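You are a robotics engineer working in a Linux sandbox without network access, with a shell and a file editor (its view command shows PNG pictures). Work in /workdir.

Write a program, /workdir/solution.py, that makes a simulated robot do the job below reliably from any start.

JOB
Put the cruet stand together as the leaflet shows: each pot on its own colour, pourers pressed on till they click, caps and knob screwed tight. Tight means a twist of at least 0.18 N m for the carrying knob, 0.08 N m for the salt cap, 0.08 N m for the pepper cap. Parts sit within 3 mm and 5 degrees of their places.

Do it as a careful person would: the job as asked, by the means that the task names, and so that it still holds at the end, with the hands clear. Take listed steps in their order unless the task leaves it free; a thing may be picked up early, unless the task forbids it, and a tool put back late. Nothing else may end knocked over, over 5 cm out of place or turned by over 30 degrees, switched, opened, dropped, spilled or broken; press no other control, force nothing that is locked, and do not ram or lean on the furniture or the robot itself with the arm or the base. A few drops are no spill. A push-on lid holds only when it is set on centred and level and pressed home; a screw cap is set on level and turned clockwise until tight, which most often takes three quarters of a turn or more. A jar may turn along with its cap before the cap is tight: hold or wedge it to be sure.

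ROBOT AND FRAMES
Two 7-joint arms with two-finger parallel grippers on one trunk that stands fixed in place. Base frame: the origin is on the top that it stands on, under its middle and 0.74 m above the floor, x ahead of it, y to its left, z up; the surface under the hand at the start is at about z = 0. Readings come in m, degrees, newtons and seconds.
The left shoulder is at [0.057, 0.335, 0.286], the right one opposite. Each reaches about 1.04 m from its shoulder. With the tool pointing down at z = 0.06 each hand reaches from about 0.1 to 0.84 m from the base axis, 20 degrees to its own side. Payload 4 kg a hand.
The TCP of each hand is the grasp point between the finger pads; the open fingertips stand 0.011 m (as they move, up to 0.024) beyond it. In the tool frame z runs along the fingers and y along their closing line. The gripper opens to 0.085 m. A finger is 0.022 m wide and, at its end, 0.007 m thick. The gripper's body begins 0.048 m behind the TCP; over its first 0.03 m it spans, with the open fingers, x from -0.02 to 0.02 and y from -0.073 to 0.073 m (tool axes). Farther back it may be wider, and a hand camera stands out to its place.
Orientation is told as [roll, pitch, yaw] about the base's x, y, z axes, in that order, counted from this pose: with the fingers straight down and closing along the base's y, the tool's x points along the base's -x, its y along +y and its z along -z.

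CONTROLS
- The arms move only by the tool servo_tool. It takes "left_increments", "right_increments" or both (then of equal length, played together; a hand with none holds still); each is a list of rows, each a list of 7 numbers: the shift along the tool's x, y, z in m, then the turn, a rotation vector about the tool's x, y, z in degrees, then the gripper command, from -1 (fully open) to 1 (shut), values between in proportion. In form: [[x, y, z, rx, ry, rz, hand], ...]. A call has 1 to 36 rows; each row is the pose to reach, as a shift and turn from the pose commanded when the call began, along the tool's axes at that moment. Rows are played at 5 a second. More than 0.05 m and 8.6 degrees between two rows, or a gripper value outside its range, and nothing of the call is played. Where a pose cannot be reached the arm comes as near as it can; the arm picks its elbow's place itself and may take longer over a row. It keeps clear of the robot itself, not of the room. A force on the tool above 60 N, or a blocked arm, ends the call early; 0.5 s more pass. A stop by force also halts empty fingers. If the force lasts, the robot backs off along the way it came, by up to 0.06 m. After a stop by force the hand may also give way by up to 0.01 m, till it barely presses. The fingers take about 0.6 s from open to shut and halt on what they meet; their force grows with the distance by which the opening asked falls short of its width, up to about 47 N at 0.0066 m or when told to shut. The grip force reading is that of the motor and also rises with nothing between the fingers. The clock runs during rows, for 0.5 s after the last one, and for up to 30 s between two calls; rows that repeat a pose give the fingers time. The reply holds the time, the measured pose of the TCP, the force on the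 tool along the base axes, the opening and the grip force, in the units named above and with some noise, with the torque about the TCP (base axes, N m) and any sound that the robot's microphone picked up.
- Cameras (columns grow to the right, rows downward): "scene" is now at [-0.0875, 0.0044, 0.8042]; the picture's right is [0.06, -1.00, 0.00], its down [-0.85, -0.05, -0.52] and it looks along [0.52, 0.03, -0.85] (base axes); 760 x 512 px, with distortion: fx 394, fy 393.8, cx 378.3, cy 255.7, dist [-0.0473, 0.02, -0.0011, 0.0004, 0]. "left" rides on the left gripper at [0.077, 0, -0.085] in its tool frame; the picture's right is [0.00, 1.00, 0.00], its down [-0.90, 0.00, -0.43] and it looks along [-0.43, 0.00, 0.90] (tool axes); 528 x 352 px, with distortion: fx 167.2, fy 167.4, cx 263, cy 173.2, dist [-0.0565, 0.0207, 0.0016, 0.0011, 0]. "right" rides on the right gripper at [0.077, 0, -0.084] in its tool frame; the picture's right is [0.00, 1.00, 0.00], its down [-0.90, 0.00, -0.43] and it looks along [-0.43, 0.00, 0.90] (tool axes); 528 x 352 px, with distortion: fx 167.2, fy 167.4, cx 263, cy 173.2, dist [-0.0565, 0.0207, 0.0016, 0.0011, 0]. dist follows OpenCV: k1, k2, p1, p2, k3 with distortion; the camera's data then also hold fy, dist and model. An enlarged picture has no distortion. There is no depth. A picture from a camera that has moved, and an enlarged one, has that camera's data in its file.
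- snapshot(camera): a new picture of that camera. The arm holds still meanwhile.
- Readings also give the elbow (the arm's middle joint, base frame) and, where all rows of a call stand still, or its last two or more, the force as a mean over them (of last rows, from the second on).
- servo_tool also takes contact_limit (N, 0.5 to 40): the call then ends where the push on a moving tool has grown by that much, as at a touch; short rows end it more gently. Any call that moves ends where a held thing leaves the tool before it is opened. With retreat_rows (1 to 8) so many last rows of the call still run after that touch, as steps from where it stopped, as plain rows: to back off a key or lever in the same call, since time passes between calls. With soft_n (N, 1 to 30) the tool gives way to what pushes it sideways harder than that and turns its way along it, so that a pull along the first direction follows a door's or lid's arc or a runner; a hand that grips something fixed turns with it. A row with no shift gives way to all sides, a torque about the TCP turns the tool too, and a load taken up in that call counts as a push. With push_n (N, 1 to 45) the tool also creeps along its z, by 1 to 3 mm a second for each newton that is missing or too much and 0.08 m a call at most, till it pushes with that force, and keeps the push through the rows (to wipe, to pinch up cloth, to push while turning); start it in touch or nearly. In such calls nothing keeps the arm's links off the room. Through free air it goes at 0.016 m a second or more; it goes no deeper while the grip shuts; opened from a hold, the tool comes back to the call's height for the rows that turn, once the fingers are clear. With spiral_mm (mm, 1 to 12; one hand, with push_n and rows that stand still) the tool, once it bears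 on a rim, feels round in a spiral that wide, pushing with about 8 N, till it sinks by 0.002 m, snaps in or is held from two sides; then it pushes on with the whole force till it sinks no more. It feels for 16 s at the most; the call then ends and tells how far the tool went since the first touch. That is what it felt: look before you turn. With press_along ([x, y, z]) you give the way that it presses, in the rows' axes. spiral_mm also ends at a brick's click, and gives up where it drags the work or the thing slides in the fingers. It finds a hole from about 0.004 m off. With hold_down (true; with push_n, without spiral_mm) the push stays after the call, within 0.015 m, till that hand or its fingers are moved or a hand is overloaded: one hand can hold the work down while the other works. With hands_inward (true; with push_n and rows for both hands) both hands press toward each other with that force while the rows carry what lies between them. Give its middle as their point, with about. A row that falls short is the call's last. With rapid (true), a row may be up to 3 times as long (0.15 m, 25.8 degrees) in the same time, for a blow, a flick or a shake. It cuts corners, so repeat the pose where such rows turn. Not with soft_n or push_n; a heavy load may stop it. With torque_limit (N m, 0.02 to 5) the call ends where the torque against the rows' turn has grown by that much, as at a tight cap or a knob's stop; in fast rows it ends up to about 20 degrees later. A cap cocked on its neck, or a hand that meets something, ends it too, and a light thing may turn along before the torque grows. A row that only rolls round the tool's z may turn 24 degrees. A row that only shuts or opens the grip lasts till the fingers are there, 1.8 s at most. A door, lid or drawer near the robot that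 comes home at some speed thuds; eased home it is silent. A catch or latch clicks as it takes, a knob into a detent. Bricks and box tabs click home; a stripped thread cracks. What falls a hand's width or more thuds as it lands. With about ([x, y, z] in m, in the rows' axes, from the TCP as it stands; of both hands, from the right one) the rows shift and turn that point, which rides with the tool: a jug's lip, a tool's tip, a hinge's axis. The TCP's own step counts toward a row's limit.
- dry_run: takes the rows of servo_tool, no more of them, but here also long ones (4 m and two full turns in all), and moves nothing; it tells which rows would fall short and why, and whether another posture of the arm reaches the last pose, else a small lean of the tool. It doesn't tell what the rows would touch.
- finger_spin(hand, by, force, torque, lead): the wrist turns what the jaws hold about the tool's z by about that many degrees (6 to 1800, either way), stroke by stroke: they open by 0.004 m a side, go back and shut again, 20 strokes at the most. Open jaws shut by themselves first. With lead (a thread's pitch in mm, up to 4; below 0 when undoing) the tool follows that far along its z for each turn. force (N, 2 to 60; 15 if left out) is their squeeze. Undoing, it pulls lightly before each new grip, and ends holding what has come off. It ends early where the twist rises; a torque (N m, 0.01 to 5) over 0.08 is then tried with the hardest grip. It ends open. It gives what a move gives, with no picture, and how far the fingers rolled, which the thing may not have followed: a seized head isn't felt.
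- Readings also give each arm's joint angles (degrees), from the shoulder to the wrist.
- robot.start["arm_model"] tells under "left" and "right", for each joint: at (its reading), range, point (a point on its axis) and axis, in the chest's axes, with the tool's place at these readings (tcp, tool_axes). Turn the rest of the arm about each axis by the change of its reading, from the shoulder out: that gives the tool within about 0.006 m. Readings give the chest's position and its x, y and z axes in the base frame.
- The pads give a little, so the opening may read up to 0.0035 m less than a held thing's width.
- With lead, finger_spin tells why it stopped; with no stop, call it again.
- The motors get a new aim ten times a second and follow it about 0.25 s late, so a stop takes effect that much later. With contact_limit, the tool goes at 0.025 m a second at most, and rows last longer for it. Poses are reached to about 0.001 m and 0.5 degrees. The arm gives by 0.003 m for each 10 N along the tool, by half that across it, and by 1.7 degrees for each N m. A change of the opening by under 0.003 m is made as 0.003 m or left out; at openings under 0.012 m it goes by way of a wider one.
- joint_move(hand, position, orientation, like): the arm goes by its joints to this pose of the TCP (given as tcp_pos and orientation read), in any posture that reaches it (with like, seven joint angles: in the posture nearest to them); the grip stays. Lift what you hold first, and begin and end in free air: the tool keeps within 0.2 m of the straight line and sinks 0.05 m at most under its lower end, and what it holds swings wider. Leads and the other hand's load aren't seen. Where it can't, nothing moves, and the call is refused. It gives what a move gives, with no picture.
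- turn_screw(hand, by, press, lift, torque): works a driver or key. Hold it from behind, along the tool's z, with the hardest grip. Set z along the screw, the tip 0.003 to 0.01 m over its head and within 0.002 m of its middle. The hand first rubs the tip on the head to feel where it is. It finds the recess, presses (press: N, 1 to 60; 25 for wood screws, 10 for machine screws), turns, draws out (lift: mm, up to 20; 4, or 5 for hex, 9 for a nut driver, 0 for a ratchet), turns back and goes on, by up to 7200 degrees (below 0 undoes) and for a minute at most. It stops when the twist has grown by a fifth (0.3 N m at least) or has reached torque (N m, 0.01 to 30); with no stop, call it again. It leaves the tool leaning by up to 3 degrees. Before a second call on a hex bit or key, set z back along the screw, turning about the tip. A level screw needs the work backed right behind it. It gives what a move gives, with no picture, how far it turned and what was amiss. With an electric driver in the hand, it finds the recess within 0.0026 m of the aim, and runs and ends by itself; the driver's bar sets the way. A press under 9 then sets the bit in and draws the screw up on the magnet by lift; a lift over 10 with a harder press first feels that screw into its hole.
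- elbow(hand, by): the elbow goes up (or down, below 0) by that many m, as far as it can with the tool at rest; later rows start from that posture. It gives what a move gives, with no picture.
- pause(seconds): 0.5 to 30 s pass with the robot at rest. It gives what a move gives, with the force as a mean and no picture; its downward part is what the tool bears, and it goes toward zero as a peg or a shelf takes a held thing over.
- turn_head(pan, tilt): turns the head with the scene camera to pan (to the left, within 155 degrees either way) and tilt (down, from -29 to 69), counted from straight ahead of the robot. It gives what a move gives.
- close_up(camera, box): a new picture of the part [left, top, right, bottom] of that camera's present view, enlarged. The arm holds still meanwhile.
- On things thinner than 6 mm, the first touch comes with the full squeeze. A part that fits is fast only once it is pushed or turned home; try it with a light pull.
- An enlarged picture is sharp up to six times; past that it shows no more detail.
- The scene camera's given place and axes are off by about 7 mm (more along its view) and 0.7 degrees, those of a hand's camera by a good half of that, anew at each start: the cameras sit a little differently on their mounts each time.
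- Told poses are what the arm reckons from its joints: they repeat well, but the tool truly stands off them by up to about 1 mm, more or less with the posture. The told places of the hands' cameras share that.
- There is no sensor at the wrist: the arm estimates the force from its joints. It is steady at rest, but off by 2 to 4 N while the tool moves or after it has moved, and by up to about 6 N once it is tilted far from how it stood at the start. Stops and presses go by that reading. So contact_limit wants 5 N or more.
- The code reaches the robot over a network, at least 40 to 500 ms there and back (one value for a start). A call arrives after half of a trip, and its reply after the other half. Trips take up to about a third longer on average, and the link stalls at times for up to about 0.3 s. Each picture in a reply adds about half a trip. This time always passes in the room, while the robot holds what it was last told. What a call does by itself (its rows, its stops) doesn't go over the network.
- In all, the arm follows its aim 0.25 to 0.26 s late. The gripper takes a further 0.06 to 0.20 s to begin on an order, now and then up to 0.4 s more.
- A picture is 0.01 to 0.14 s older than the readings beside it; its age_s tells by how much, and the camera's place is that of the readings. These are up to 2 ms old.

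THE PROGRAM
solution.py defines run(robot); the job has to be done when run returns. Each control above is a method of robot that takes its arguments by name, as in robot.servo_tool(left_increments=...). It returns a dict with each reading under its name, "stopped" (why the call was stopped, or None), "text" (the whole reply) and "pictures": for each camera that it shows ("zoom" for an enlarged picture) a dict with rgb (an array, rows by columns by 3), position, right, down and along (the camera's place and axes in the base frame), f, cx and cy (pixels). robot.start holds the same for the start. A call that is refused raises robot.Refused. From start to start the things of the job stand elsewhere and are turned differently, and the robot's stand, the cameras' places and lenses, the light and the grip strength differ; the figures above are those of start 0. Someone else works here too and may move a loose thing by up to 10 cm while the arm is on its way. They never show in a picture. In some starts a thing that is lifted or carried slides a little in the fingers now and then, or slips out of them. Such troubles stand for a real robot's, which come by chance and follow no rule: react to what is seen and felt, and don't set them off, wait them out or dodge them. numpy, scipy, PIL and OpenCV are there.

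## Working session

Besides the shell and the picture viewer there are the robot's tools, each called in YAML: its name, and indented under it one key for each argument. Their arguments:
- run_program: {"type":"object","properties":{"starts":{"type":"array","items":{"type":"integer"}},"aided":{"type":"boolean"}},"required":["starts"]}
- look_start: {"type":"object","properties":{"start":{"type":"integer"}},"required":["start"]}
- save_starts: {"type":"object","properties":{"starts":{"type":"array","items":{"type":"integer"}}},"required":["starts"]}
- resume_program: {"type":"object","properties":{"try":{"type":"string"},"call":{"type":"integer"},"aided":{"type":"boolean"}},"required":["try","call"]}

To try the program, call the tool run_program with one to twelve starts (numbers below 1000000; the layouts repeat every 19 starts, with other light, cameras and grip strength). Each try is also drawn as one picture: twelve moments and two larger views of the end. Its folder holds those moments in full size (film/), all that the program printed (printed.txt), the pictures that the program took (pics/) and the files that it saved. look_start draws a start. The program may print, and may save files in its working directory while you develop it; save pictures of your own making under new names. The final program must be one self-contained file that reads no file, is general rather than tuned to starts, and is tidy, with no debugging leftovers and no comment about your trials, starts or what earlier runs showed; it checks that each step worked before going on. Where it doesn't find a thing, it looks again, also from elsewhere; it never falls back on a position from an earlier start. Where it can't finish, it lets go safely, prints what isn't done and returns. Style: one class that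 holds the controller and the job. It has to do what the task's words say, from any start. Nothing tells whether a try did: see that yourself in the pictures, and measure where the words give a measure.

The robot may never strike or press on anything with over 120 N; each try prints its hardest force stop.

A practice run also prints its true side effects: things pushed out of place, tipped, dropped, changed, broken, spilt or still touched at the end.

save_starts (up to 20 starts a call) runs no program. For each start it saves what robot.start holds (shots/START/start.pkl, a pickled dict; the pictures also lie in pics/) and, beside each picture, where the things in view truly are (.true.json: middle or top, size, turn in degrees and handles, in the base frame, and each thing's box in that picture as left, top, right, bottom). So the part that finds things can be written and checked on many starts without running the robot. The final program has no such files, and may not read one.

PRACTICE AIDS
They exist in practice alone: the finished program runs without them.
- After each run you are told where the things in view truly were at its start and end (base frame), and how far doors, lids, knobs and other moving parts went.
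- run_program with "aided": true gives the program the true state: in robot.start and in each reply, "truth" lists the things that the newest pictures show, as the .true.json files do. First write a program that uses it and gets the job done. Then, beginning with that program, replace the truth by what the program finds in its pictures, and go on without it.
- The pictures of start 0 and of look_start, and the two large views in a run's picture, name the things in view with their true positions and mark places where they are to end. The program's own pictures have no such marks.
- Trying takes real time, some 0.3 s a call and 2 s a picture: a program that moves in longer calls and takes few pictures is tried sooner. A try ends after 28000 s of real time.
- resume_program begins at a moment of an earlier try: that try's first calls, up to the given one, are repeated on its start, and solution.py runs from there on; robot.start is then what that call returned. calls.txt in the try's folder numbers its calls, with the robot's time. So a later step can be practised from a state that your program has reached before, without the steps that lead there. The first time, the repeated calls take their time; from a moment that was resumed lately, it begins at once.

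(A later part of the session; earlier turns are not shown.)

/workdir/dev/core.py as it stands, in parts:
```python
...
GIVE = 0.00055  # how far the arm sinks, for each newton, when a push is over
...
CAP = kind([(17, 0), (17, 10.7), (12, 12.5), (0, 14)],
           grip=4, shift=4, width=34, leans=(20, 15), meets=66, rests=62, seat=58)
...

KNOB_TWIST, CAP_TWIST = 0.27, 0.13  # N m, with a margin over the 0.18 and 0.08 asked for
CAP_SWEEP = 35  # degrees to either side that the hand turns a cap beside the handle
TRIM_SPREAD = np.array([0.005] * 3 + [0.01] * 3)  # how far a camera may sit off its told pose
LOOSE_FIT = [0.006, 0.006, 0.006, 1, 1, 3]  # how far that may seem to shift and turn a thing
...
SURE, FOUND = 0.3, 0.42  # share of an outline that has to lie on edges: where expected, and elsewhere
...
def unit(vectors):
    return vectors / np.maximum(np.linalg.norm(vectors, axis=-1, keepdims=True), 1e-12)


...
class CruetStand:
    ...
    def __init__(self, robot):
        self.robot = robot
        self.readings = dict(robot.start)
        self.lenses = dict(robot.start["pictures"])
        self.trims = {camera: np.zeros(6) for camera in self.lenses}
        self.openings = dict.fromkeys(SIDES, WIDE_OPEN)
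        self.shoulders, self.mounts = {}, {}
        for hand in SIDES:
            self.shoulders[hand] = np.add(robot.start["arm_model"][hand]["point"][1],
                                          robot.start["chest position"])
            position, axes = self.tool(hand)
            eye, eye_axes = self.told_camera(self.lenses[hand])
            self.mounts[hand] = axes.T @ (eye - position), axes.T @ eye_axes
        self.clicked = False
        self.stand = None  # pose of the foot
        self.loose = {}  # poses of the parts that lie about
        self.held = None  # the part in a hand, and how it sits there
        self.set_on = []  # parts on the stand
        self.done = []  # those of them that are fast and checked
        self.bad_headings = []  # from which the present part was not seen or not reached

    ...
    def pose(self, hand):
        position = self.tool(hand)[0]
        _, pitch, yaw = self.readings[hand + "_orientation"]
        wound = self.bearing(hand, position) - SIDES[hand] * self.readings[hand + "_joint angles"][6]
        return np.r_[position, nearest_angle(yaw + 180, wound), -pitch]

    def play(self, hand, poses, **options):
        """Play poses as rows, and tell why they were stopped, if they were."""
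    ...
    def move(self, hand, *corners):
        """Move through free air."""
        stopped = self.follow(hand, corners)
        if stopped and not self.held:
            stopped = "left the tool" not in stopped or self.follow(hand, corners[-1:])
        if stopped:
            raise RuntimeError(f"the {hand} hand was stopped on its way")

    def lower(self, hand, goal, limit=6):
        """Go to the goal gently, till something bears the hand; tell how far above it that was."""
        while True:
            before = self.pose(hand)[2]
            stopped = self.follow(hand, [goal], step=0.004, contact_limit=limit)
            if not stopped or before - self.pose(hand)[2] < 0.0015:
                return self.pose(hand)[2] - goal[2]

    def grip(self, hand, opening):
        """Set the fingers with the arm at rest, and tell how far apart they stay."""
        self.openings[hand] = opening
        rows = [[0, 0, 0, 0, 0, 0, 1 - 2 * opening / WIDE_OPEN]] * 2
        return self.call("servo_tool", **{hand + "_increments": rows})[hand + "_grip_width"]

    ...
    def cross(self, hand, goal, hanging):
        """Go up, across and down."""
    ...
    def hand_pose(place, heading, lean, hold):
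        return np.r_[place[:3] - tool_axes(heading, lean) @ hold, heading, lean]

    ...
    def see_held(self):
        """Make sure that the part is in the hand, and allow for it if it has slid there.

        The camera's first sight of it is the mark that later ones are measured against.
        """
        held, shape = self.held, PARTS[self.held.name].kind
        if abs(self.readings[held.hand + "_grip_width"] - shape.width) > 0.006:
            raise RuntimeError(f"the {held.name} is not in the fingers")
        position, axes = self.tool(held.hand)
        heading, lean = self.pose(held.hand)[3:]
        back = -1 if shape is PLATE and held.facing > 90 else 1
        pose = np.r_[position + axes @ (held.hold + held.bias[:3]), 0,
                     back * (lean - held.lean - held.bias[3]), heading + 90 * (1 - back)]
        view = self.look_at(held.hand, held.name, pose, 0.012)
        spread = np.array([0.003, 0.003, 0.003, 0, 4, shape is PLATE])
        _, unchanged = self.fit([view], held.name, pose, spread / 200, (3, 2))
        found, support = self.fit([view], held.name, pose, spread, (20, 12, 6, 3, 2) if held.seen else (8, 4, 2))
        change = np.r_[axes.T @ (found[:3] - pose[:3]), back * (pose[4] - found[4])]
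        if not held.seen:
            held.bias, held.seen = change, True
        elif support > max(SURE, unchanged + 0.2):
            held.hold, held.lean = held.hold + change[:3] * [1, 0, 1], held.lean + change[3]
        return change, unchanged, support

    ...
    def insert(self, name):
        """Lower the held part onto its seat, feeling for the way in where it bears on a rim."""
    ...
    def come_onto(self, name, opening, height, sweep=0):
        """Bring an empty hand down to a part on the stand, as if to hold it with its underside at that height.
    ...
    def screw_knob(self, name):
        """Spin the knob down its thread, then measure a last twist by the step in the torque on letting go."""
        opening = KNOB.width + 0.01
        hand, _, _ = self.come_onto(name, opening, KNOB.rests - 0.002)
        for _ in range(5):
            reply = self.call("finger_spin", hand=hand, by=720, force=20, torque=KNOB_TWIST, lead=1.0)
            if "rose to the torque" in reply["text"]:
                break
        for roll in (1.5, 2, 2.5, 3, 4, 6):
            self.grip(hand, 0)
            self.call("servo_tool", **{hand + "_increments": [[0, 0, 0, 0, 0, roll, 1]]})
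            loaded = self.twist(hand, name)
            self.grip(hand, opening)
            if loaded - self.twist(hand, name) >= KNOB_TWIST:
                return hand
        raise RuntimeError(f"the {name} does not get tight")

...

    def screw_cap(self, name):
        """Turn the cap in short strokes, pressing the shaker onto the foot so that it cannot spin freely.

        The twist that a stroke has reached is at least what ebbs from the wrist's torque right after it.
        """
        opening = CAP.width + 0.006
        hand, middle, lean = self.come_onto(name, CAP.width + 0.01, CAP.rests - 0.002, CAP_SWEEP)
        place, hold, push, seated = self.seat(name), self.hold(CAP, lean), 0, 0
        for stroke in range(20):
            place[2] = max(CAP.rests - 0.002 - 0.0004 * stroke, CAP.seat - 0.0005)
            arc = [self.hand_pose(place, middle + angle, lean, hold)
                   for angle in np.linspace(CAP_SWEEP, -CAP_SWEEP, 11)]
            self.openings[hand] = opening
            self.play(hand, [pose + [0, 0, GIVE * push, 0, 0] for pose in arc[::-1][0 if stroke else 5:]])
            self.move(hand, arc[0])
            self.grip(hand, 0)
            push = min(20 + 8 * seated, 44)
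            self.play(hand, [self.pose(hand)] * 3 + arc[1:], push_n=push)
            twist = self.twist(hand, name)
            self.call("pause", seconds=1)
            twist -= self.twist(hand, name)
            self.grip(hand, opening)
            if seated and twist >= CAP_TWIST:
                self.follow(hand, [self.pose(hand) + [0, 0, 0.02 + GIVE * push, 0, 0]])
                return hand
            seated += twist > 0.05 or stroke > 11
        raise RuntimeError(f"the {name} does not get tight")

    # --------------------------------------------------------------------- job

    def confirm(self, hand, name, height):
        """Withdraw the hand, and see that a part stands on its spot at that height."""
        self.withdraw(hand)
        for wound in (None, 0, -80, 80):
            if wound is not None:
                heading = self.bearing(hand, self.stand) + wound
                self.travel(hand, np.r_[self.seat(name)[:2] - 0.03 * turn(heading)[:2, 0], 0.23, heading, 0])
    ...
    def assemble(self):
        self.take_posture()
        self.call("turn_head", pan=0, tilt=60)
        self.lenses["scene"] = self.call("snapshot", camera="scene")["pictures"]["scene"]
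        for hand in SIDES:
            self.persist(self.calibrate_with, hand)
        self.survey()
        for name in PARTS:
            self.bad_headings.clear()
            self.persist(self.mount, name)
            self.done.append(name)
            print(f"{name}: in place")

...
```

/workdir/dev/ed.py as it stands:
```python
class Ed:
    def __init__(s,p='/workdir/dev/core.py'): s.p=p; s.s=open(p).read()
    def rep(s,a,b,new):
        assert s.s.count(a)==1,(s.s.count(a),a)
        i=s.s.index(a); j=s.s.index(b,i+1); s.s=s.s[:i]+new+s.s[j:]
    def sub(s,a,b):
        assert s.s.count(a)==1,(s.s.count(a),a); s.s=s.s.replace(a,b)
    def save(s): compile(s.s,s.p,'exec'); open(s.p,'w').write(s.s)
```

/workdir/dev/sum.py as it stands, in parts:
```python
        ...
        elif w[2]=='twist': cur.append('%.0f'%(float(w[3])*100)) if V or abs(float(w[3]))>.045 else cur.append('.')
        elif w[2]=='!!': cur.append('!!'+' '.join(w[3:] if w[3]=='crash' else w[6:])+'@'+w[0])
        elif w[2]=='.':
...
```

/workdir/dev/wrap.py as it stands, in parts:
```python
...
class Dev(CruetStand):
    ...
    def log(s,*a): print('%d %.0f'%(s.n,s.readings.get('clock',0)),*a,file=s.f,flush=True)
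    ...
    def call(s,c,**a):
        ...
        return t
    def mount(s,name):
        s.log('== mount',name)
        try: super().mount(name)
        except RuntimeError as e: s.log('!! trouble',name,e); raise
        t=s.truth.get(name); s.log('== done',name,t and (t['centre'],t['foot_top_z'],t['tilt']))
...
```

```bash
cd /workdir/dev; cat > e2.py <<'EOF'
from ed import Ed
e=Ed()
e.rep('''    def screw_cap(self, name):''','''    # --------------------------------------------------------------------- job''','''    def feel_top(self, hand, above):
        """The height of the TCP at which the shut fingertips, coming down from that pose, meet something."""
        self.move(hand, np.r_[self.pose(hand)[:2], above[2], self.pose(hand)[3:]], above)
        self.grip(hand, 0)
        self.lower(hand, above - [0, 0, 0.03, 0, 0])
        top = self.pose(hand)[2]
        self.move(hand, above)
        self.grip(hand, CAP.width + 0.01)
        return top

    def stroke(self, hand, name, arc, push):
        """Grip a cap and turn it along the arc, pressing its shaker onto the foot so that it cannot spin freely.

        Returns the least twist that was reached, which is what ebbs from the wrist's torque right
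        afterwards.  It counts only while the fingers are on the cap and off the shaker.
        """
        self.move(hand, arc[0])
        self.grip(hand, 0)
        self.play(hand, [self.pose(hand)] * 3 + arc[1:], push_n=push)
        twist = self.twist(hand, name)
        self.call("pause", seconds=1)
        twist -= self.twist(hand, name)
        on_cap = self.readings[hand + "_grip_width"] > CAP.width - 0.005 and self.pose(hand)[2] > arc[0][2] - 0.007
        self.grip(hand, CAP.width + 0.006)
        self.play(hand, [pose + [0, 0, GIVE * push, 0, 0] for pose in arc[::-1]])
        return twist * on_cap

    def screw_cap(self, name):
        """Turn the cap till it sinks no more and takes a firm twist."""
        hand, heading, lean = self.come_onto(name, CAP.width + 0.01, CAP.rests + 0.022, CAP_SWEEP)
        seat, hold = self.seat(name), self.hold(CAP, lean)

        def at(height, angle=0):
            return np.r_[self.hand_pose(seat, heading + angle, lean, hold)[:2], height, heading + angle, lean]

        top, push = self.feel_top(hand, at(self.pose(hand)[2])), 20
        for _ in range(10):
            arcs = [[at(top - CAP_DEPTH - 0.0003 * stroke, angle) for angle in np.linspace(CAP_SWEEP, -CAP_SWEEP, 11)]
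                    for stroke in range(3 if push == 20 else 2)]
            twist = max(self.stroke(hand, name, arc, push) for arc in arcs)
            sunk = top - self.feel_top(hand, at(top + 0.008))
            top -= sunk
            self.run_down += sunk
            if push > 20 and sunk < 0.0003 and twist >= CAP_TWIST:
                break
            push = 20 if sunk > 0.0007 else min(push + 8, 36)
        else:
            raise RuntimeError(f"the {name} does not get tight")
        if self.run_down < 0.001:
            raise RuntimeError(f"the {name} does not run down its thread")
        return hand

''')
e.sub('''        for roll in (1.5, 2, 2.5, 3, 4, 6):''','''        self.call("finger_spin", hand=hand, by=60, force=20, torque=0.45)
        for roll in (1.5, 2, 2.5, 3, 4, 6):''')
e.sub("KNOB_TWIST, CAP_TWIST = 0.27, 0.13","KNOB_TWIST, CAP_TWIST = 0.27, 0.11")
e.sub("TRIM_SPREAD = np.array","CAP_DEPTH = 0.01  # from where the shut fingertips meet a cap down to where they grip it\nTRIM_SPREAD = np.array")
e.sub('''        self.bad_headings = []  # from''','''        self.run_down = 0  # how far the present cap has sunk
        self.bad_headings = []  # from''')
e.sub('''            self.bad_headings.clear()
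''','''            self.bad_headings, self.run_down = [], 0
''')
e.sub('''        elif support > max(SURE, unchanged + 0.2):
''','''        elif support > max(SURE, unchanged + 0.2) and (across > 0.002 or abs(change[3]) > 4):
''')
e.sub('''        if not held.seen:
            held.bias''','''        across = np.linalg.norm(np.cross(change[:3], unit(held.hold - self.mounts[held.hand][0])))
        if not held.seen:
            held.bias''')
e.save()
w=Ed('/workdir/dev/wrap.py')
w.sub('''    def mount(s,name):''','''    def feel_top(s,h,a):
        z=super().feel_top(h,a); s.log(' top %.2f'%(z*1e3)); return z
    def mount(s,name):''')
w.save()
m=Ed('/workdir/dev/sum.py')
m.sub('''        elif w[2]=='!!':''','''        elif w[2]=='top': cur.append('|%s|'%w[3][:-1])
        elif w[2]=='!!':''')
m.save()
EOF
python e2.py; cd ..; cat > solution.py <<'EOF'
import sys
sys.path.insert(0,'/workdir/dev')
from wrap import run
EOF
```

```text
(no output)
```

run_program:
  starts: [4,6,8,10,11,12,13,14]
  aided: true

```text
start 4: the program ran to its end; ended at 1256 s after 522 calls; force stops 0; side effects: cruet pepper cap on the floor; picture: runs/026_start4/film.png
truly, at the start (base frame, m): cruet stand foot middle [0.48, 0.07, 0.079], turned 90.0 degrees; holder plate middle [0.437, -0.19, 0.012], turned 90.0 degrees; handle sleeve middle [0.4, 0.4, 0.054], turned 90.0 degrees; oil cruet middle [0.553, -0.252, 0.059], turned 90.0 degrees; vinegar cruet middle [0.553, -0.128, 0.059], turned 90.0 degrees; salt shaker middle [0.47, 0.26, 0.034], turned 90.0 degrees; pepper shaker middle [0.457, 0.341, 0.034], turned -155.0 degrees; piri-piri bottle middle [0.4, 0.26, 0.047], turned 90.0 degrees; toothpick pot middle [0.4, 0.33, 0.041], turned 90.0 degrees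; carrying knob middle [0.533, 0.416, 0.019], turned 115.0 degrees; oil pourer middle [0.613, -0.218, 0.023], turned 90.0 degrees; vinegar pourer middle [0.613, -0.162, 0.023], turned 90.0 degrees; salt cap middle [0.581, 0.197, 0.007], turned -96.0 degrees; pepper cap middle [0.525, 0.324, 0.011], turned 86.0 degrees; cruet tray middle [0.505, -0.19, 0.006], turned 90.0 degrees; shaker tray middle [0.505, 0.33, 0.013], turned 90.0 degrees
truly, at the end (base frame, m): cruet stand foot middle [0.495, 0.053, 0.079], turned 75.0 degrees; holder plate middle [0.495, 0.052, 0.038], turned 75.0 degrees; handle sleeve middle [0.495, 0.052, 0.096], turned 20.0 degrees; oil cruet middle [0.453, 0.015, 0.061], turned 111.0 degrees; vinegar cruet middle [0.478, 0.106, 0.061], turned 154.0 degrees; salt shaker middle [0.522, 0.017, 0.036], turned 19.0 degrees; pepper shaker middle [0.536, 0.069, 0.036], turned -121.0 degrees; piri-piri bottle middle [0.321, 0.343, 0.017], turned 129.0 degrees; toothpick pot middle [0.297, 0.424, 0.016], turned -38.0 degrees; carrying knob middle [0.495, 0.053, 0.161], turned 29.0 degrees; oil pourer middle [0.453, 0.015, 0.125], turned 70.0 degrees; vinegar pourer middle [0.478, 0.106, 0.125], turned 153.0 degrees; salt cap middle [0.591, 0.074, 0.007], turned 35.0 degrees; pepper cap middle [0.589, -0.01, -0.733], turned -41.0 degrees; cruet tray middle [0.505, -0.19, 0.006], turned 90.0 degrees; shaker tray middle [0.645, 0.209, 0.032], turned 46.0 degrees
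['servo_tool was refused: row 1 steps farther than a row can; nothing moved: trying again', 'servo_tool was refused: row 1 steps farther than a row can; nothing moved: trying again', 'servo_tool was refused: row 1 steps farther than a row can; nothing moved: trying again', 'servo_tool was refused: row 1 steps farther than a row can; nothing moved: trying again', 'servo_tool was refused: row 1 steps farther than a row can; nothing moved: trying again', 'giving up: the left hand was stopped on its way', 'not done: salt cap, pepper cap, piri-piri bottle, toothpick pot']

start 6: the program ran to its end; ended at 1941 s after 875 calls; force stops 0; side effects: none; picture: runs/026_start6/film.png
truly, at the start (base frame, m): cruet stand foot middle [0.48, 0.029, 0.079], turned 98.0 degrees; holder plate middle [0.437, -0.24, 0.012], turned 90.0 degrees; handle sleeve middle [0.4, 0.35, 0.054], turned 90.0 degrees; oil cruet middle [0.553, -0.302, 0.059], turned 90.0 degrees; vinegar cruet middle [0.553, -0.178, 0.059], turned 90.0 degrees; salt shaker middle [0.47, 0.21, 0.034], turned 90.0 degrees; pepper shaker middle [0.46, 0.282, 0.034], turned 144.0 degrees; piri-piri bottle middle [0.4, 0.21, 0.047], turned 90.0 degrees; toothpick pot middle [0.4, 0.28, 0.041], turned 90.0 degrees; carrying knob middle [0.475, 0.361, 0.019], turned 123.0 degrees; oil pourer middle [0.613, -0.268, 0.023], turned 90.0 degrees; vinegar pourer middle [0.613, -0.212, 0.023], turned 90.0 degrees; salt cap middle [0.546, 0.226, 0.011], turned 128.0 degrees; pepper cap middle [0.545, 0.28, 0.011], turned 90.0 degrees; cruet tray middle [0.505, -0.24, 0.006], turned 90.0 degrees; cruet stand leaflet middle [0.195, -0.003, 0.133], turned 85.0 degrees
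truly, at the end (base frame, m): cruet stand foot middle [0.481, 0.027, 0.079], turned 98.0 degrees; holder plate middle [0.48, 0.027, 0.038], turned 99.0 degrees; handle sleeve middle [0.48, 0.027, 0.096], turned 51.0 degrees; oil cruet middle [0.455, -0.023, 0.061], turned 134.0 degrees; vinegar cruet middle [0.441, 0.068, 0.061], turned -176.0 degrees; salt shaker middle [0.521, 0.005, 0.036], turned 31.0 degrees; pepper shaker middle [0.513, 0.059, 0.036], turned -16.0 degrees; piri-piri bottle middle [0.527, -0.047, 0.049], turned 70.0 degrees; toothpick pot middle [0.504, 0.111, 0.043], turned 168.0 degrees; carrying knob middle [0.481, 0.027, 0.161], turned 46.0 degrees; oil pourer middle [0.455, -0.023, 0.125], turned 88.0 degrees; vinegar pourer middle [0.441, 0.068, 0.125], turned -178.0 degrees; salt cap middle [0.521, 0.005, 0.065], turned 117.0 degrees; pepper cap middle [0.513, 0.059, 0.065], turned -70.0 degrees; shaker tray middle [0.505, 0.28, 0.013], turned 90.0 degrees; cruet tray middle [0.505, -0.24, 0.006], turned 90.0 degrees
['the salt cap does not get tight: trying again', 'the cruet stand is complete']

start 8: the program ran to its end; ended at 1564 s after 720 calls; force stops 0; side effects: none; picture: runs/026_start8/film.png
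truly, at the start (base frame, m): cruet stand foot middle [0.429, -0.036, 0.079], turned 128.0 degrees; holder plate middle [0.585, -0.249, 0.012], turned 135.0 degrees; handle sleeve middle [0.141, 0.141, 0.054], turned 135.0 degrees; oil cruet middle [0.711, -0.211, 0.059], turned 135.0 degrees; vinegar cruet middle [0.623, -0.123, 0.059], turned 135.0 degrees; salt shaker middle [0.29, 0.092, 0.034], turned 135.0 degrees; pepper shaker middle [0.24, 0.142, 0.034], turned 135.0 degrees; piri-piri bottle middle [0.24, 0.043, 0.047], turned 135.0 degrees; toothpick pot middle [0.191, 0.092, 0.041], turned 135.0 degrees; carrying knob middle [0.215, 0.242, 0.019], turned 39.0 degrees; oil pourer middle [0.729, -0.145, 0.023], turned 135.0 degrees; vinegar pourer middle [0.689, -0.105, 0.023], turned 135.0 degrees; salt cap middle [0.356, 0.17, 0.011], turned 95.0 degrees; pepper cap middle [0.288, 0.206, 0.011], turned 65.0 degrees; cruet stand leaflet middle [0.252, -0.225, 0.133], turned 130.0 degrees; cruet tray middle [0.633, -0.201, 0.006], turned 135.0 degrees
truly, at the end (base frame, m): cruet stand foot middle [0.43, -0.036, 0.079], turned 128.0 degrees; holder plate middle [0.43, -0.036, 0.038], turned 128.0 degrees; handle sleeve middle [0.43, -0.037, 0.096], turned 109.0 degrees; oil cruet middle [0.434, -0.091, 0.061], turned -163.0 degrees; vinegar cruet middle [0.377, -0.019, 0.061], turned 121.0 degrees; salt shaker middle [0.476, -0.035, 0.036], turned 162.0 degrees; pepper shaker middle [0.442, 0.008, 0.036], turned -77.0 degrees; piri-piri bottle middle [0.507, -0.077, 0.049], turned 161.0 degrees; toothpick pot middle [0.41, 0.049, 0.043], turned 164.0 degrees; carrying knob middle [0.43, -0.036, 0.161], turned -28.0 degrees; oil pourer middle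 [0.434, -0.091, 0.125], turned -154.0 degrees; vinegar pourer middle [0.377, -0.019, 0.125], turned 120.0 degrees; salt cap middle [0.476, -0.035, 0.065], turned -99.0 degrees; pepper cap middle [0.442, 0.008, 0.065], turned -96.0 degrees; cruet stand leaflet middle [0.252, -0.225, 0.133], turned 130.0 degrees
['the cruet stand is complete']

start 10: the program ran to its end; ended at 1621 s after 756 calls; force stops 0; side effects: none; picture: runs/026_start10/film.png
truly, at the start (base frame, m): cruet stand foot middle [0.499, -0.033, 0.079], turned 91.0 degrees; holder plate middle [0.437, -0.29, 0.012], turned 90.0 degrees; handle sleeve middle [0.4, 0.3, 0.054], turned 90.0 degrees; oil cruet middle [0.553, -0.352, 0.059], turned 90.0 degrees; vinegar cruet middle [0.553, -0.228, 0.059], turned 90.0 degrees; salt shaker middle [0.47, 0.16, 0.034], turned 90.0 degrees; pepper shaker middle [0.47, 0.23, 0.034], turned 90.0 degrees; piri-piri bottle middle [0.4, 0.16, 0.047], turned 90.0 degrees; toothpick pot middle [0.4, 0.23, 0.041], turned 90.0 degrees; carrying knob middle [0.518, 0.32, 0.019], turned -116.0 degrees; oil pourer middle [0.613, -0.318, 0.023], turned 90.0 degrees; vinegar pourer middle [0.613, -0.262, 0.023], turned 90.0 degrees; salt cap middle [0.545, 0.16, 0.011], turned 90.0 degrees; pepper cap middle [0.549, 0.218, 0.011], turned 121.0 degrees; shaker tray middle [0.505, 0.23, 0.013], turned 90.0 degrees; cruet tray middle [0.505, -0.29, 0.006], turned 90.0 degrees
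truly, at the end (base frame, m): cruet stand foot middle [0.4, -0.025, 0.079], turned 98.0 degrees; holder plate middle [0.399, -0.025, 0.038], turned 98.0 degrees; handle sleeve middle [0.4, -0.025, 0.096], turned 64.0 degrees; oil cruet middle [0.374, -0.074, 0.061], turned 142.0 degrees; vinegar cruet middle [0.361, 0.016, 0.061], turned -172.0 degrees; salt shaker middle [0.44, -0.047, 0.036], turned -151.0 degrees; pepper shaker middle [0.432, 0.006, 0.036], turned 78.0 degrees; piri-piri bottle middle [0.446, -0.099, 0.049], turned 69.0 degrees; toothpick pot middle [0.424, 0.059, 0.043], turned 103.0 degrees; carrying knob middle [0.4, -0.025, 0.161], turned 172.0 degrees; oil pourer middle [0.374, -0.074, 0.125], turned 89.0 degrees; vinegar pourer middle [0.361, 0.016, 0.125], turned -171.0 degrees; salt cap middle [0.44, -0.047, 0.065], turned -98.0 degrees; pepper cap middle [0.432, 0.006, 0.065], turned 109.0 degrees; cruet tray middle [0.505, -0.29, 0.006], turned 90.0 degrees; shaker tray middle [0.505, 0.23, 0.013], turned 90.0 degrees
['the foot is not where it was: trying again', 'the cruet stand is complete']

start 11: the program ran to its end; ended at 1686 s after 815 calls; force stops 0; side effects: none; picture: runs/026_start11/film.png
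truly, at the start (base frame, m): cruet stand foot middle [0.506, 0.083, 0.079], turned 84.0 degrees; holder plate middle [0.437, -0.19, 0.012], turned 90.0 degrees; handle sleeve middle [0.4, 0.4, 0.054], turned 90.0 degrees; oil cruet middle [0.553, -0.252, 0.059], turned 90.0 degrees; vinegar cruet middle [0.553, -0.128, 0.059], turned 90.0 degrees; salt shaker middle [0.47, 0.26, 0.034], turned 90.0 degrees; pepper shaker middle [0.47, 0.33, 0.034], turned 90.0 degrees; piri-piri bottle middle [0.4, 0.26, 0.047], turned 90.0 degrees; toothpick pot middle [0.4, 0.33, 0.041], turned 90.0 degrees; carrying knob middle [0.485, 0.394, 0.019], turned -114.0 degrees; oil pourer middle [0.613, -0.218, 0.023], turned 90.0 degrees; vinegar pourer middle [0.613, -0.162, 0.023], turned 90.0 degrees; salt cap middle [0.545, 0.26, 0.011], turned 90.0 degrees; pepper cap middle [0.533, 0.314, 0.011], turned -14.0 degrees; cruet stand leaflet middle [0.172, 0.032, 0.133], turned 92.0 degrees; cruet tray middle [0.505, -0.19, 0.006], turned 90.0 degrees
truly, at the end (base frame, m): cruet stand foot middle [0.507, 0.082, 0.079], turned 84.0 degrees; holder plate middle [0.507, 0.082, 0.038], turned 84.0 degrees; handle sleeve middle [0.507, 0.082, 0.096], turned 37.0 degrees; oil cruet middle [0.47, 0.04, 0.061], turned 130.0 degrees; vinegar cruet middle [0.48, 0.132, 0.061], turned 165.0 degrees; salt shaker middle [0.541, 0.052, 0.036], turned -9.0 degrees; pepper shaker middle [0.545, 0.106, 0.036], turned -26.0 degrees; piri-piri bottle middle [0.535, -0.001, 0.049], turned 57.0 degrees; toothpick pot middle [0.551, 0.157, 0.043], turned 156.0 degrees; carrying knob middle [0.507, 0.082, 0.161], turned 151.0 degrees; oil pourer middle [0.47, 0.04, 0.125], turned 81.0 degrees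; vinegar pourer middle [0.48, 0.132, 0.125], turned 165.0 degrees; salt cap middle [0.541, 0.052, 0.065], turned -144.0 degrees; pepper cap middle [0.545, 0.106, 0.065], turned -132.0 degrees; shaker tray middle [0.505, 0.33, 0.013], turned 90.0 degrees; cruet tray middle [0.505, -0.19, 0.006], turned 90.0 degrees
['the cruet stand is complete']

start 12: the program ran to its end; ended at 1985 s after 871 calls; force stops 0; side effects: none; picture: runs/026_start12/film.png
truly, at the start (base frame, m): cruet stand foot middle [0.485, 0.016, 0.079], turned 79.0 degrees; holder plate middle [0.437, -0.24, 0.012], turned 90.0 degrees; handle sleeve middle [0.397, 0.349, 0.054], turned 89.0 degrees; oil cruet middle [0.553, -0.302, 0.059], turned 90.0 degrees; vinegar cruet middle [0.553, -0.178, 0.059], turned 90.0 degrees; salt shaker middle [0.466, 0.208, 0.034], turned 89.0 degrees; pepper shaker middle [0.486, 0.294, 0.034], turned 125.0 degrees; piri-piri bottle middle [0.396, 0.209, 0.047], turned 89.0 degrees; toothpick pot middle [0.397, 0.279, 0.041], turned 89.0 degrees; carrying knob middle [0.48, 0.359, 0.019], turned 124.0 degrees; oil pourer middle [0.613, -0.268, 0.023], turned 90.0 degrees; vinegar pourer middle [0.613, -0.212, 0.023], turned 90.0 degrees; salt cap middle [0.562, 0.228, 0.011], turned 102.0 degrees; pepper cap middle [0.542, 0.277, 0.011], turned 89.0 degrees; shaker tray middle [0.502, 0.278, 0.013], turned 89.0 degrees; cruet stand leaflet middle [0.198, -0.003, 0.133], turned 92.0 degrees
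truly, at the end (base frame, m): cruet stand foot middle [0.486, 0.016, 0.079], turned 79.0 degrees; holder plate middle [0.486, 0.016, 0.038], turned 79.0 degrees; handle sleeve middle [0.486, 0.016, 0.096], turned 49.0 degrees; oil cruet middle [0.447, -0.023, 0.061], turned 126.0 degrees; vinegar cruet middle [0.463, 0.068, 0.061], turned 162.0 degrees; salt shaker middle [0.516, -0.016, 0.036], turned 22.0 degrees; pepper shaker middle [0.527, 0.036, 0.036], turned -83.0 degrees; piri-piri bottle middle [0.506, -0.069, 0.049], turned 52.0 degrees; toothpick pot middle [0.537, 0.087, 0.043], turned 151.0 degrees; carrying knob middle [0.486, 0.016, 0.161], turned 102.0 degrees; oil pourer middle [0.447, -0.023, 0.125], turned 83.0 degrees; vinegar pourer middle [0.463, 0.068, 0.125], turned 163.0 degrees; salt cap middle [0.516, -0.016, 0.065], turned 37.0 degrees; pepper cap middle [0.527, 0.036, 0.065], turned -115.0 degrees; shaker tray middle [0.502, 0.278, 0.013], turned 89.0 degrees; cruet tray middle [0.505, -0.24, 0.006], turned 90.0 degrees
['the salt cap does not get tight: trying again', 'the cruet stand is complete']

start 13: the program ran to its end; ended at 3847 s after 1642 calls; force stops 0; side effects: none; picture: runs/026_start13/film.png
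truly, at the start (base frame, m): cruet stand foot middle [0.512, -0.03, 0.079], turned 85.0 degrees; holder plate middle [0.437, -0.29, 0.012], turned 90.0 degrees; handle sleeve middle [0.391, 0.299, 0.054], turned 92.0 degrees; oil cruet middle [0.553, -0.352, 0.059], turned 90.0 degrees; vinegar cruet middle [0.553, -0.228, 0.059], turned 90.0 degrees; salt shaker middle [0.467, 0.162, 0.034], turned 92.0 degrees; pepper shaker middle [0.464, 0.232, 0.034], turned 92.0 degrees; piri-piri bottle middle [0.397, 0.16, 0.047], turned 92.0 degrees; toothpick pot middle [0.394, 0.23, 0.041], turned 92.0 degrees; carrying knob middle [0.498, 0.291, 0.019], turned 3.0 degrees; oil pourer middle [0.613, -0.318, 0.023], turned 90.0 degrees; vinegar pourer middle [0.613, -0.262, 0.023], turned 90.0 degrees; salt cap middle [0.581, 0.158, 0.011], turned 41.0 degrees; pepper cap middle [0.539, 0.236, 0.011], turned 92.0 degrees; shaker tray middle [0.499, 0.234, 0.013], turned 92.0 degrees; cruet tray middle [0.505, -0.29, 0.006], turned 90.0 degrees
truly, at the end (base frame, m): cruet stand foot middle [0.515, -0.035, 0.079], turned 82.0 degrees; holder plate middle [0.515, -0.034, 0.038], turned 80.0 degrees; handle sleeve middle [0.514, -0.035, 0.096], turned 67.0 degrees; oil cruet middle [0.477, -0.075, 0.061], turned 126.0 degrees; vinegar cruet middle [0.491, 0.016, 0.061], turned 171.0 degrees; salt shaker middle [0.547, -0.066, 0.036], turned -27.0 degrees; pepper shaker middle [0.554, -0.013, 0.036], turned -25.0 degrees; piri-piri bottle middle [0.397, 0.16, 0.047], turned 92.0 degrees; toothpick pot middle [0.394, 0.23, 0.041], turned 92.0 degrees; carrying knob middle [0.515, -0.035, 0.161], turned -82.0 degrees; oil pourer middle [0.477, -0.075, 0.125], turned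 80.0 degrees; vinegar pourer middle [0.491, 0.016, 0.125], turned 173.0 degrees; salt cap middle [0.547, -0.066, 0.065], turned -15.0 degrees; pepper cap middle [0.606, 0.007, 0.007], turned 94.0 degrees; cruet tray middle [0.505, -0.29, 0.006], turned 90.0 degrees; shaker tray middle [0.499, 0.234, 0.013], turned 92.0 degrees
['the oil pourer does not click: trying again', 'the pepper cap does not get tight: trying again', 'the pepper cap does not run down its thread: trying again', 'the pepper cap does not run down its thread: trying again', 'the pepper cap does not get tight: trying again', 'the pepper cap does not get tight: trying again', 'giving up: the pepper cap does not run down its thread', 'not done: pepper cap, piri-piri bottle, toothpick pot']

start 14: the program ran to its end; ended at 1876 s after 781 calls; force stops 0; side effects: none; picture: runs/026_start14/film.png
truly, at the start (base frame, m): cruet stand foot middle [0.487, -0.087, 0.079], turned 93.0 degrees; holder plate middle [0.437, -0.34, 0.012], turned 90.0 degrees; handle sleeve middle [0.393, 0.251, 0.054], turned 90.0 degrees; oil cruet middle [0.553, -0.402, 0.059], turned 90.0 degrees; vinegar cruet middle [0.553, -0.278, 0.059], turned 90.0 degrees; salt shaker middle [0.462, 0.111, 0.034], turned 90.0 degrees; pepper shaker middle [0.462, 0.181, 0.034], turned 90.0 degrees; piri-piri bottle middle [0.392, 0.111, 0.047], turned 90.0 degrees; toothpick pot middle [0.392, 0.181, 0.041], turned 90.0 degrees; carrying knob middle [0.463, 0.251, 0.019], turned 90.0 degrees; oil pourer middle [0.613, -0.368, 0.023], turned 90.0 degrees; vinegar pourer middle [0.613, -0.312, 0.023], turned 90.0 degrees; salt cap middle [0.562, 0.132, 0.011], turned 7.0 degrees; pepper cap middle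 [0.522, 0.23, 0.011], turned -97.0 degrees; cruet stand leaflet middle [0.209, -0.067, 0.133], turned 89.0 degrees; shaker tray middle [0.497, 0.181, 0.013], turned 90.0 degrees
truly, at the end (base frame, m): cruet stand foot middle [0.488, -0.088, 0.079], turned 93.0 degrees; holder plate middle [0.488, -0.087, 0.038], turned 93.0 degrees; handle sleeve middle [0.487, -0.087, 0.096], turned 69.0 degrees; oil cruet middle [0.459, -0.134, 0.061], turned 138.0 degrees; vinegar cruet middle [0.453, -0.043, 0.061], turned 55.0 degrees; salt shaker middle [0.526, -0.111, 0.036], turned -15.0 degrees; pepper shaker middle [0.523, -0.059, 0.036], turned 62.0 degrees; piri-piri bottle middle [0.529, -0.165, 0.049], turned -24.0 degrees; toothpick pot middle [0.52, -0.006, 0.043], turned 103.0 degrees; carrying knob middle [0.488, -0.088, 0.161], turned 63.0 degrees; oil pourer middle [0.459, -0.134, 0.125], turned -179.0 degrees; vinegar pourer middle [0.453, -0.043, 0.125], turned 66.0 degrees; salt cap middle [0.526, -0.111, 0.065], turned -42.0 degrees; pepper cap middle [0.523, -0.059, 0.065], turned -133.0 degrees; cruet tray middle [0.505, -0.34, 0.006], turned 90.0 degrees; shaker tray middle [0.497, 0.181, 0.013], turned 90.0 degrees
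['the cruet stand is complete']
```

```bash
cd /workdir; python dev/sum.py 026
```

```text
## 026_start4 carr knob@117 SPIRAL@139 40; vine crue@188 c.28(1.5)@217; pepp shak@330 c.32(0.8)@358; salt cap@358 same@371[1,2/6].30>.37 T[3,0/15] same@376[2,1/7].23>.37 T[2,2/17] t.43(0.4)@377 t.43(0.4)@377 t.37(0.3)@378 t.21(130.3)@378 t.12(137.6)@378 t.32(72.6)@378 t.15(103.2)@378 THUD, THUD@381 c.23(24.5)@387 t.35(2.1)@389 c.53(25.3)@390 t.47(0.8)@392 t.51(0.8)@392 |92.3| LEFT@404 (1) !!servo_tool was refused: row 1 steps farther than a row can; nothing moved@406; salt cap@408 t.51(0.6)@410 t.51(0.6)@410 |92.1| LEFT@422 (1) !!servo_tool was refused: row 1 steps farther than a row can; nothing moved@424; salt cap@426 t.50(0.7)@428 t.50(0.7)@428 |92.4| LEFT@440 -8 !!servo_tool was refused: row 1 steps farther than a row can; nothing moved@442; salt cap@444 t.52(0.6)@446 t.52(0.6)@446 |92.1| LEFT@458 -5 !!servo_tool was refused: row 1 steps farther than a row can; nothing moved@460; salt cap@462 t.51(0.8)@464 t.50(0.7)@464 |92.1| LEFT@476 (1) !!servo_tool was refused: row 1 steps farther than a row can; nothing moved@478; salt cap@480 t.52(0.8)@482 t.51(0.8)@482 |92.1| (2) 153 LEFT@513 LEFT@514 !!the left hand was stopped on its way@514
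## 026_start6 hold plat@58 SPIRAL@81; carr knob@115 35; salt cap@354 |101.8| (3) |100.4| (1) 7 (1) |99.7| (3) |98.3| (1) 9 (1) |98.0| 7 12 |97.6| 21 18 |97.8| 20 17 |97.6| 16 20 |97.8| 22 16 |97.7| 14 17 |97.9| !!the salt cap does not get tight@600; salt cap@602 |97.5| (1) 13 7 |97.7| 17 16 |97.6|; pepp cap@658 |102.2| (3) |101.0| (3) |99.9| (3) |98.6| (1) 8 (1) |98.0| 10 12 |97.8|
## 026_start8 carr knob@108 49; vine pour@241 LEFT@276; salt cap@335 |102.6| (3) |101.6| (3) |100.3| (3) |99.3| (1) 11 14 |98.7| 15 5 |98.7|; pepp cap@495 |102.2| (3) |101.1| (3) |99.7| (3) |98.7| (1) 8 10 |98.1| 19 16 |98.3|; piri bott@656 c.31(1.0)@687
## 026_start10 carr knob@119 SPIRAL@141 t.23(6.9)@145 27; salt cap@356 |102.3| (3) |101.0| (2) 8 |100.0| (3) |98.7| (1) 12 11 |98.3| 15 13 |98.3|; pepp cap@514 |102.2| (3) |101.1| (3) |100.1| (3) |98.9| (1) 7 10 |98.2| 15 9 10 |98.4| 13 15 |98.3|
## 026_start11 carr knob@112 45; salt shak@291 SLID@305[-3,2/-1].35>.68 T[0,0/0] same@310[0,-0/-0].54>.70 T[2,-2/2]; salt cap@350 |102.5| (1) -6 (1) |101.6| (3) |100.5| -5 (2) |99.2| (1) 15 11 |98.8| 9 14 |98.9|; pepp cap@508 |102.7| (2) -9 |101.4| (3) |100.6| (3) |99.4| (1) 11 8 |98.8| 7 10 |98.6| 17 16 |98.8| 9 20 |98.7| 12 23 |98.7| 15 16 |98.9| 15 15 |98.7|
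## 026_start12 carr knob@114 58; oil pour@212 p.32(0.7)@220; vine pour@252 LEFT@289; salt shak@292 c.25(1.1)@320; salt cap@351 |102.4| (3) |100.9| (3) |99.9| (3) |98.8| (1) 11 12 |98.3| 10 14 |98.2| 16 17 |98.4| 21 16 |98.3| 24 28 |98.3| 18 20 |98.1| 34 17 |98.5| !!the salt cap does not get tight@596; salt cap@598 |98.4| 9 10 9 |98.3| 15 13 |98.3|; pepp cap@654 SPIRAL@680 |102.4| (2) 6 |101.3| (3) |100.5| (3) |99.0| 6 6 10 |98.5| 24 16 |98.6|
## 026_start13 carr knob@114 SPIRAL@135 c.28(1.7)@140 45; oil crue@158 c.32(1.5)@187; oil pour@216 c.31(1.1)@245 !!the oil pourer does not click@257; salt cap@368 SLID@385[2,-2/6].51>.73 T[0,0/0] same@390[0,-0/0].66>.75 T[-1,2/6] SPIRAL@397 |102.3| (3) |100.9| (3) |100.0| (3) |99.0| (1) 8 14 |98.2| 13 10 11 |98.3| 16 5 |98.2|; pepp cap@554 SLID@574[-3,3/-5].22>.54 T[0,-0/0] SPIRAL@582 c.25(44.4)@587 c.33(43.9)@590 |91.7| 7 9 7 |91.7| 11 12 |91.8| 10 8 |91.9| 24 10 |91.9| 13 21 |91.9| (1) 16 |92.0| 6 23 |91.8| 10 9 |92.1| 12 20 |91.7| 11 19 |91.9| !!the pepper cap does not get tight@787; pepp cap@789 |91.9| (1) 12 14 |91.9| 20 17 |92.1| 21 30 |92.0| 17 16 |91.9| (1) 12 |92.0| 16 24 |91.8| 8 26 |91.8| 16 32 |91.9| !!the pepper cap does not run down its thread@950; pepp cap@952 |91.9| 12 14 12 |91.9| 18 18 |91.8| 18 35 |91.9| 24 19 |92.0| 28 22 |91.8| !!the pepper cap does not run down its thread@1059; pepp cap@1061 |92.0| 16 8 12 |91.9| 15 9 |91.7| 20 24 |92.2| 18 16 |91.8| 15 12 |92.1| 18 17 |91.9| 13 9 |92.2| 17 14 |91.8| 11 21 |91.7| 15 16 |91.9| !!the pepper cap does not get tight@1258; pepp cap@1260 |91.9| 14 13 10 |91.8| 19 20 |91.8| 25 (1) |91.9| 14 8 |91.9| (1) 6 |91.8| 13 5 |92.1| 13 20 |92.0| 15 16 |91.8| 27 (1) |91.8| 24 18 |92.0| !!the pepper cap does not get tight@1457; pepp cap@1459 |92.0| 11 8 7 |91.8| 24 9 |91.9| 9 12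 |91.9| 16 10 |91.8| 10 (1) |92.0| 23 21 |91.9| 19 8 |91.9| 12 12 |91.8| 19 27 |92.0| !!the pepper cap does not run down its thread@1638
## 026_start14 carr knob@114 41; oil pour@212 SLID@225[-0,-2/-5].34>.55 T[-1,-0/0] SLID@229[-1,4/5].23>.55 T[-3,2/5]; salt cap@350 |102.2| (3) |101.2| (3) |100.0| (3) |99.0| (1) 11 9 |98.3| 14 12 17 |98.4| 12 11 |98.4|; pepp cap@535 |102.5| (3) |101.4| (3) |100.3| (3) |99.4| (1) 6 10 |98.6| 15 9 8 |98.7| 10 24 |98.6|; piri bott@718 SPIRAL@746
```

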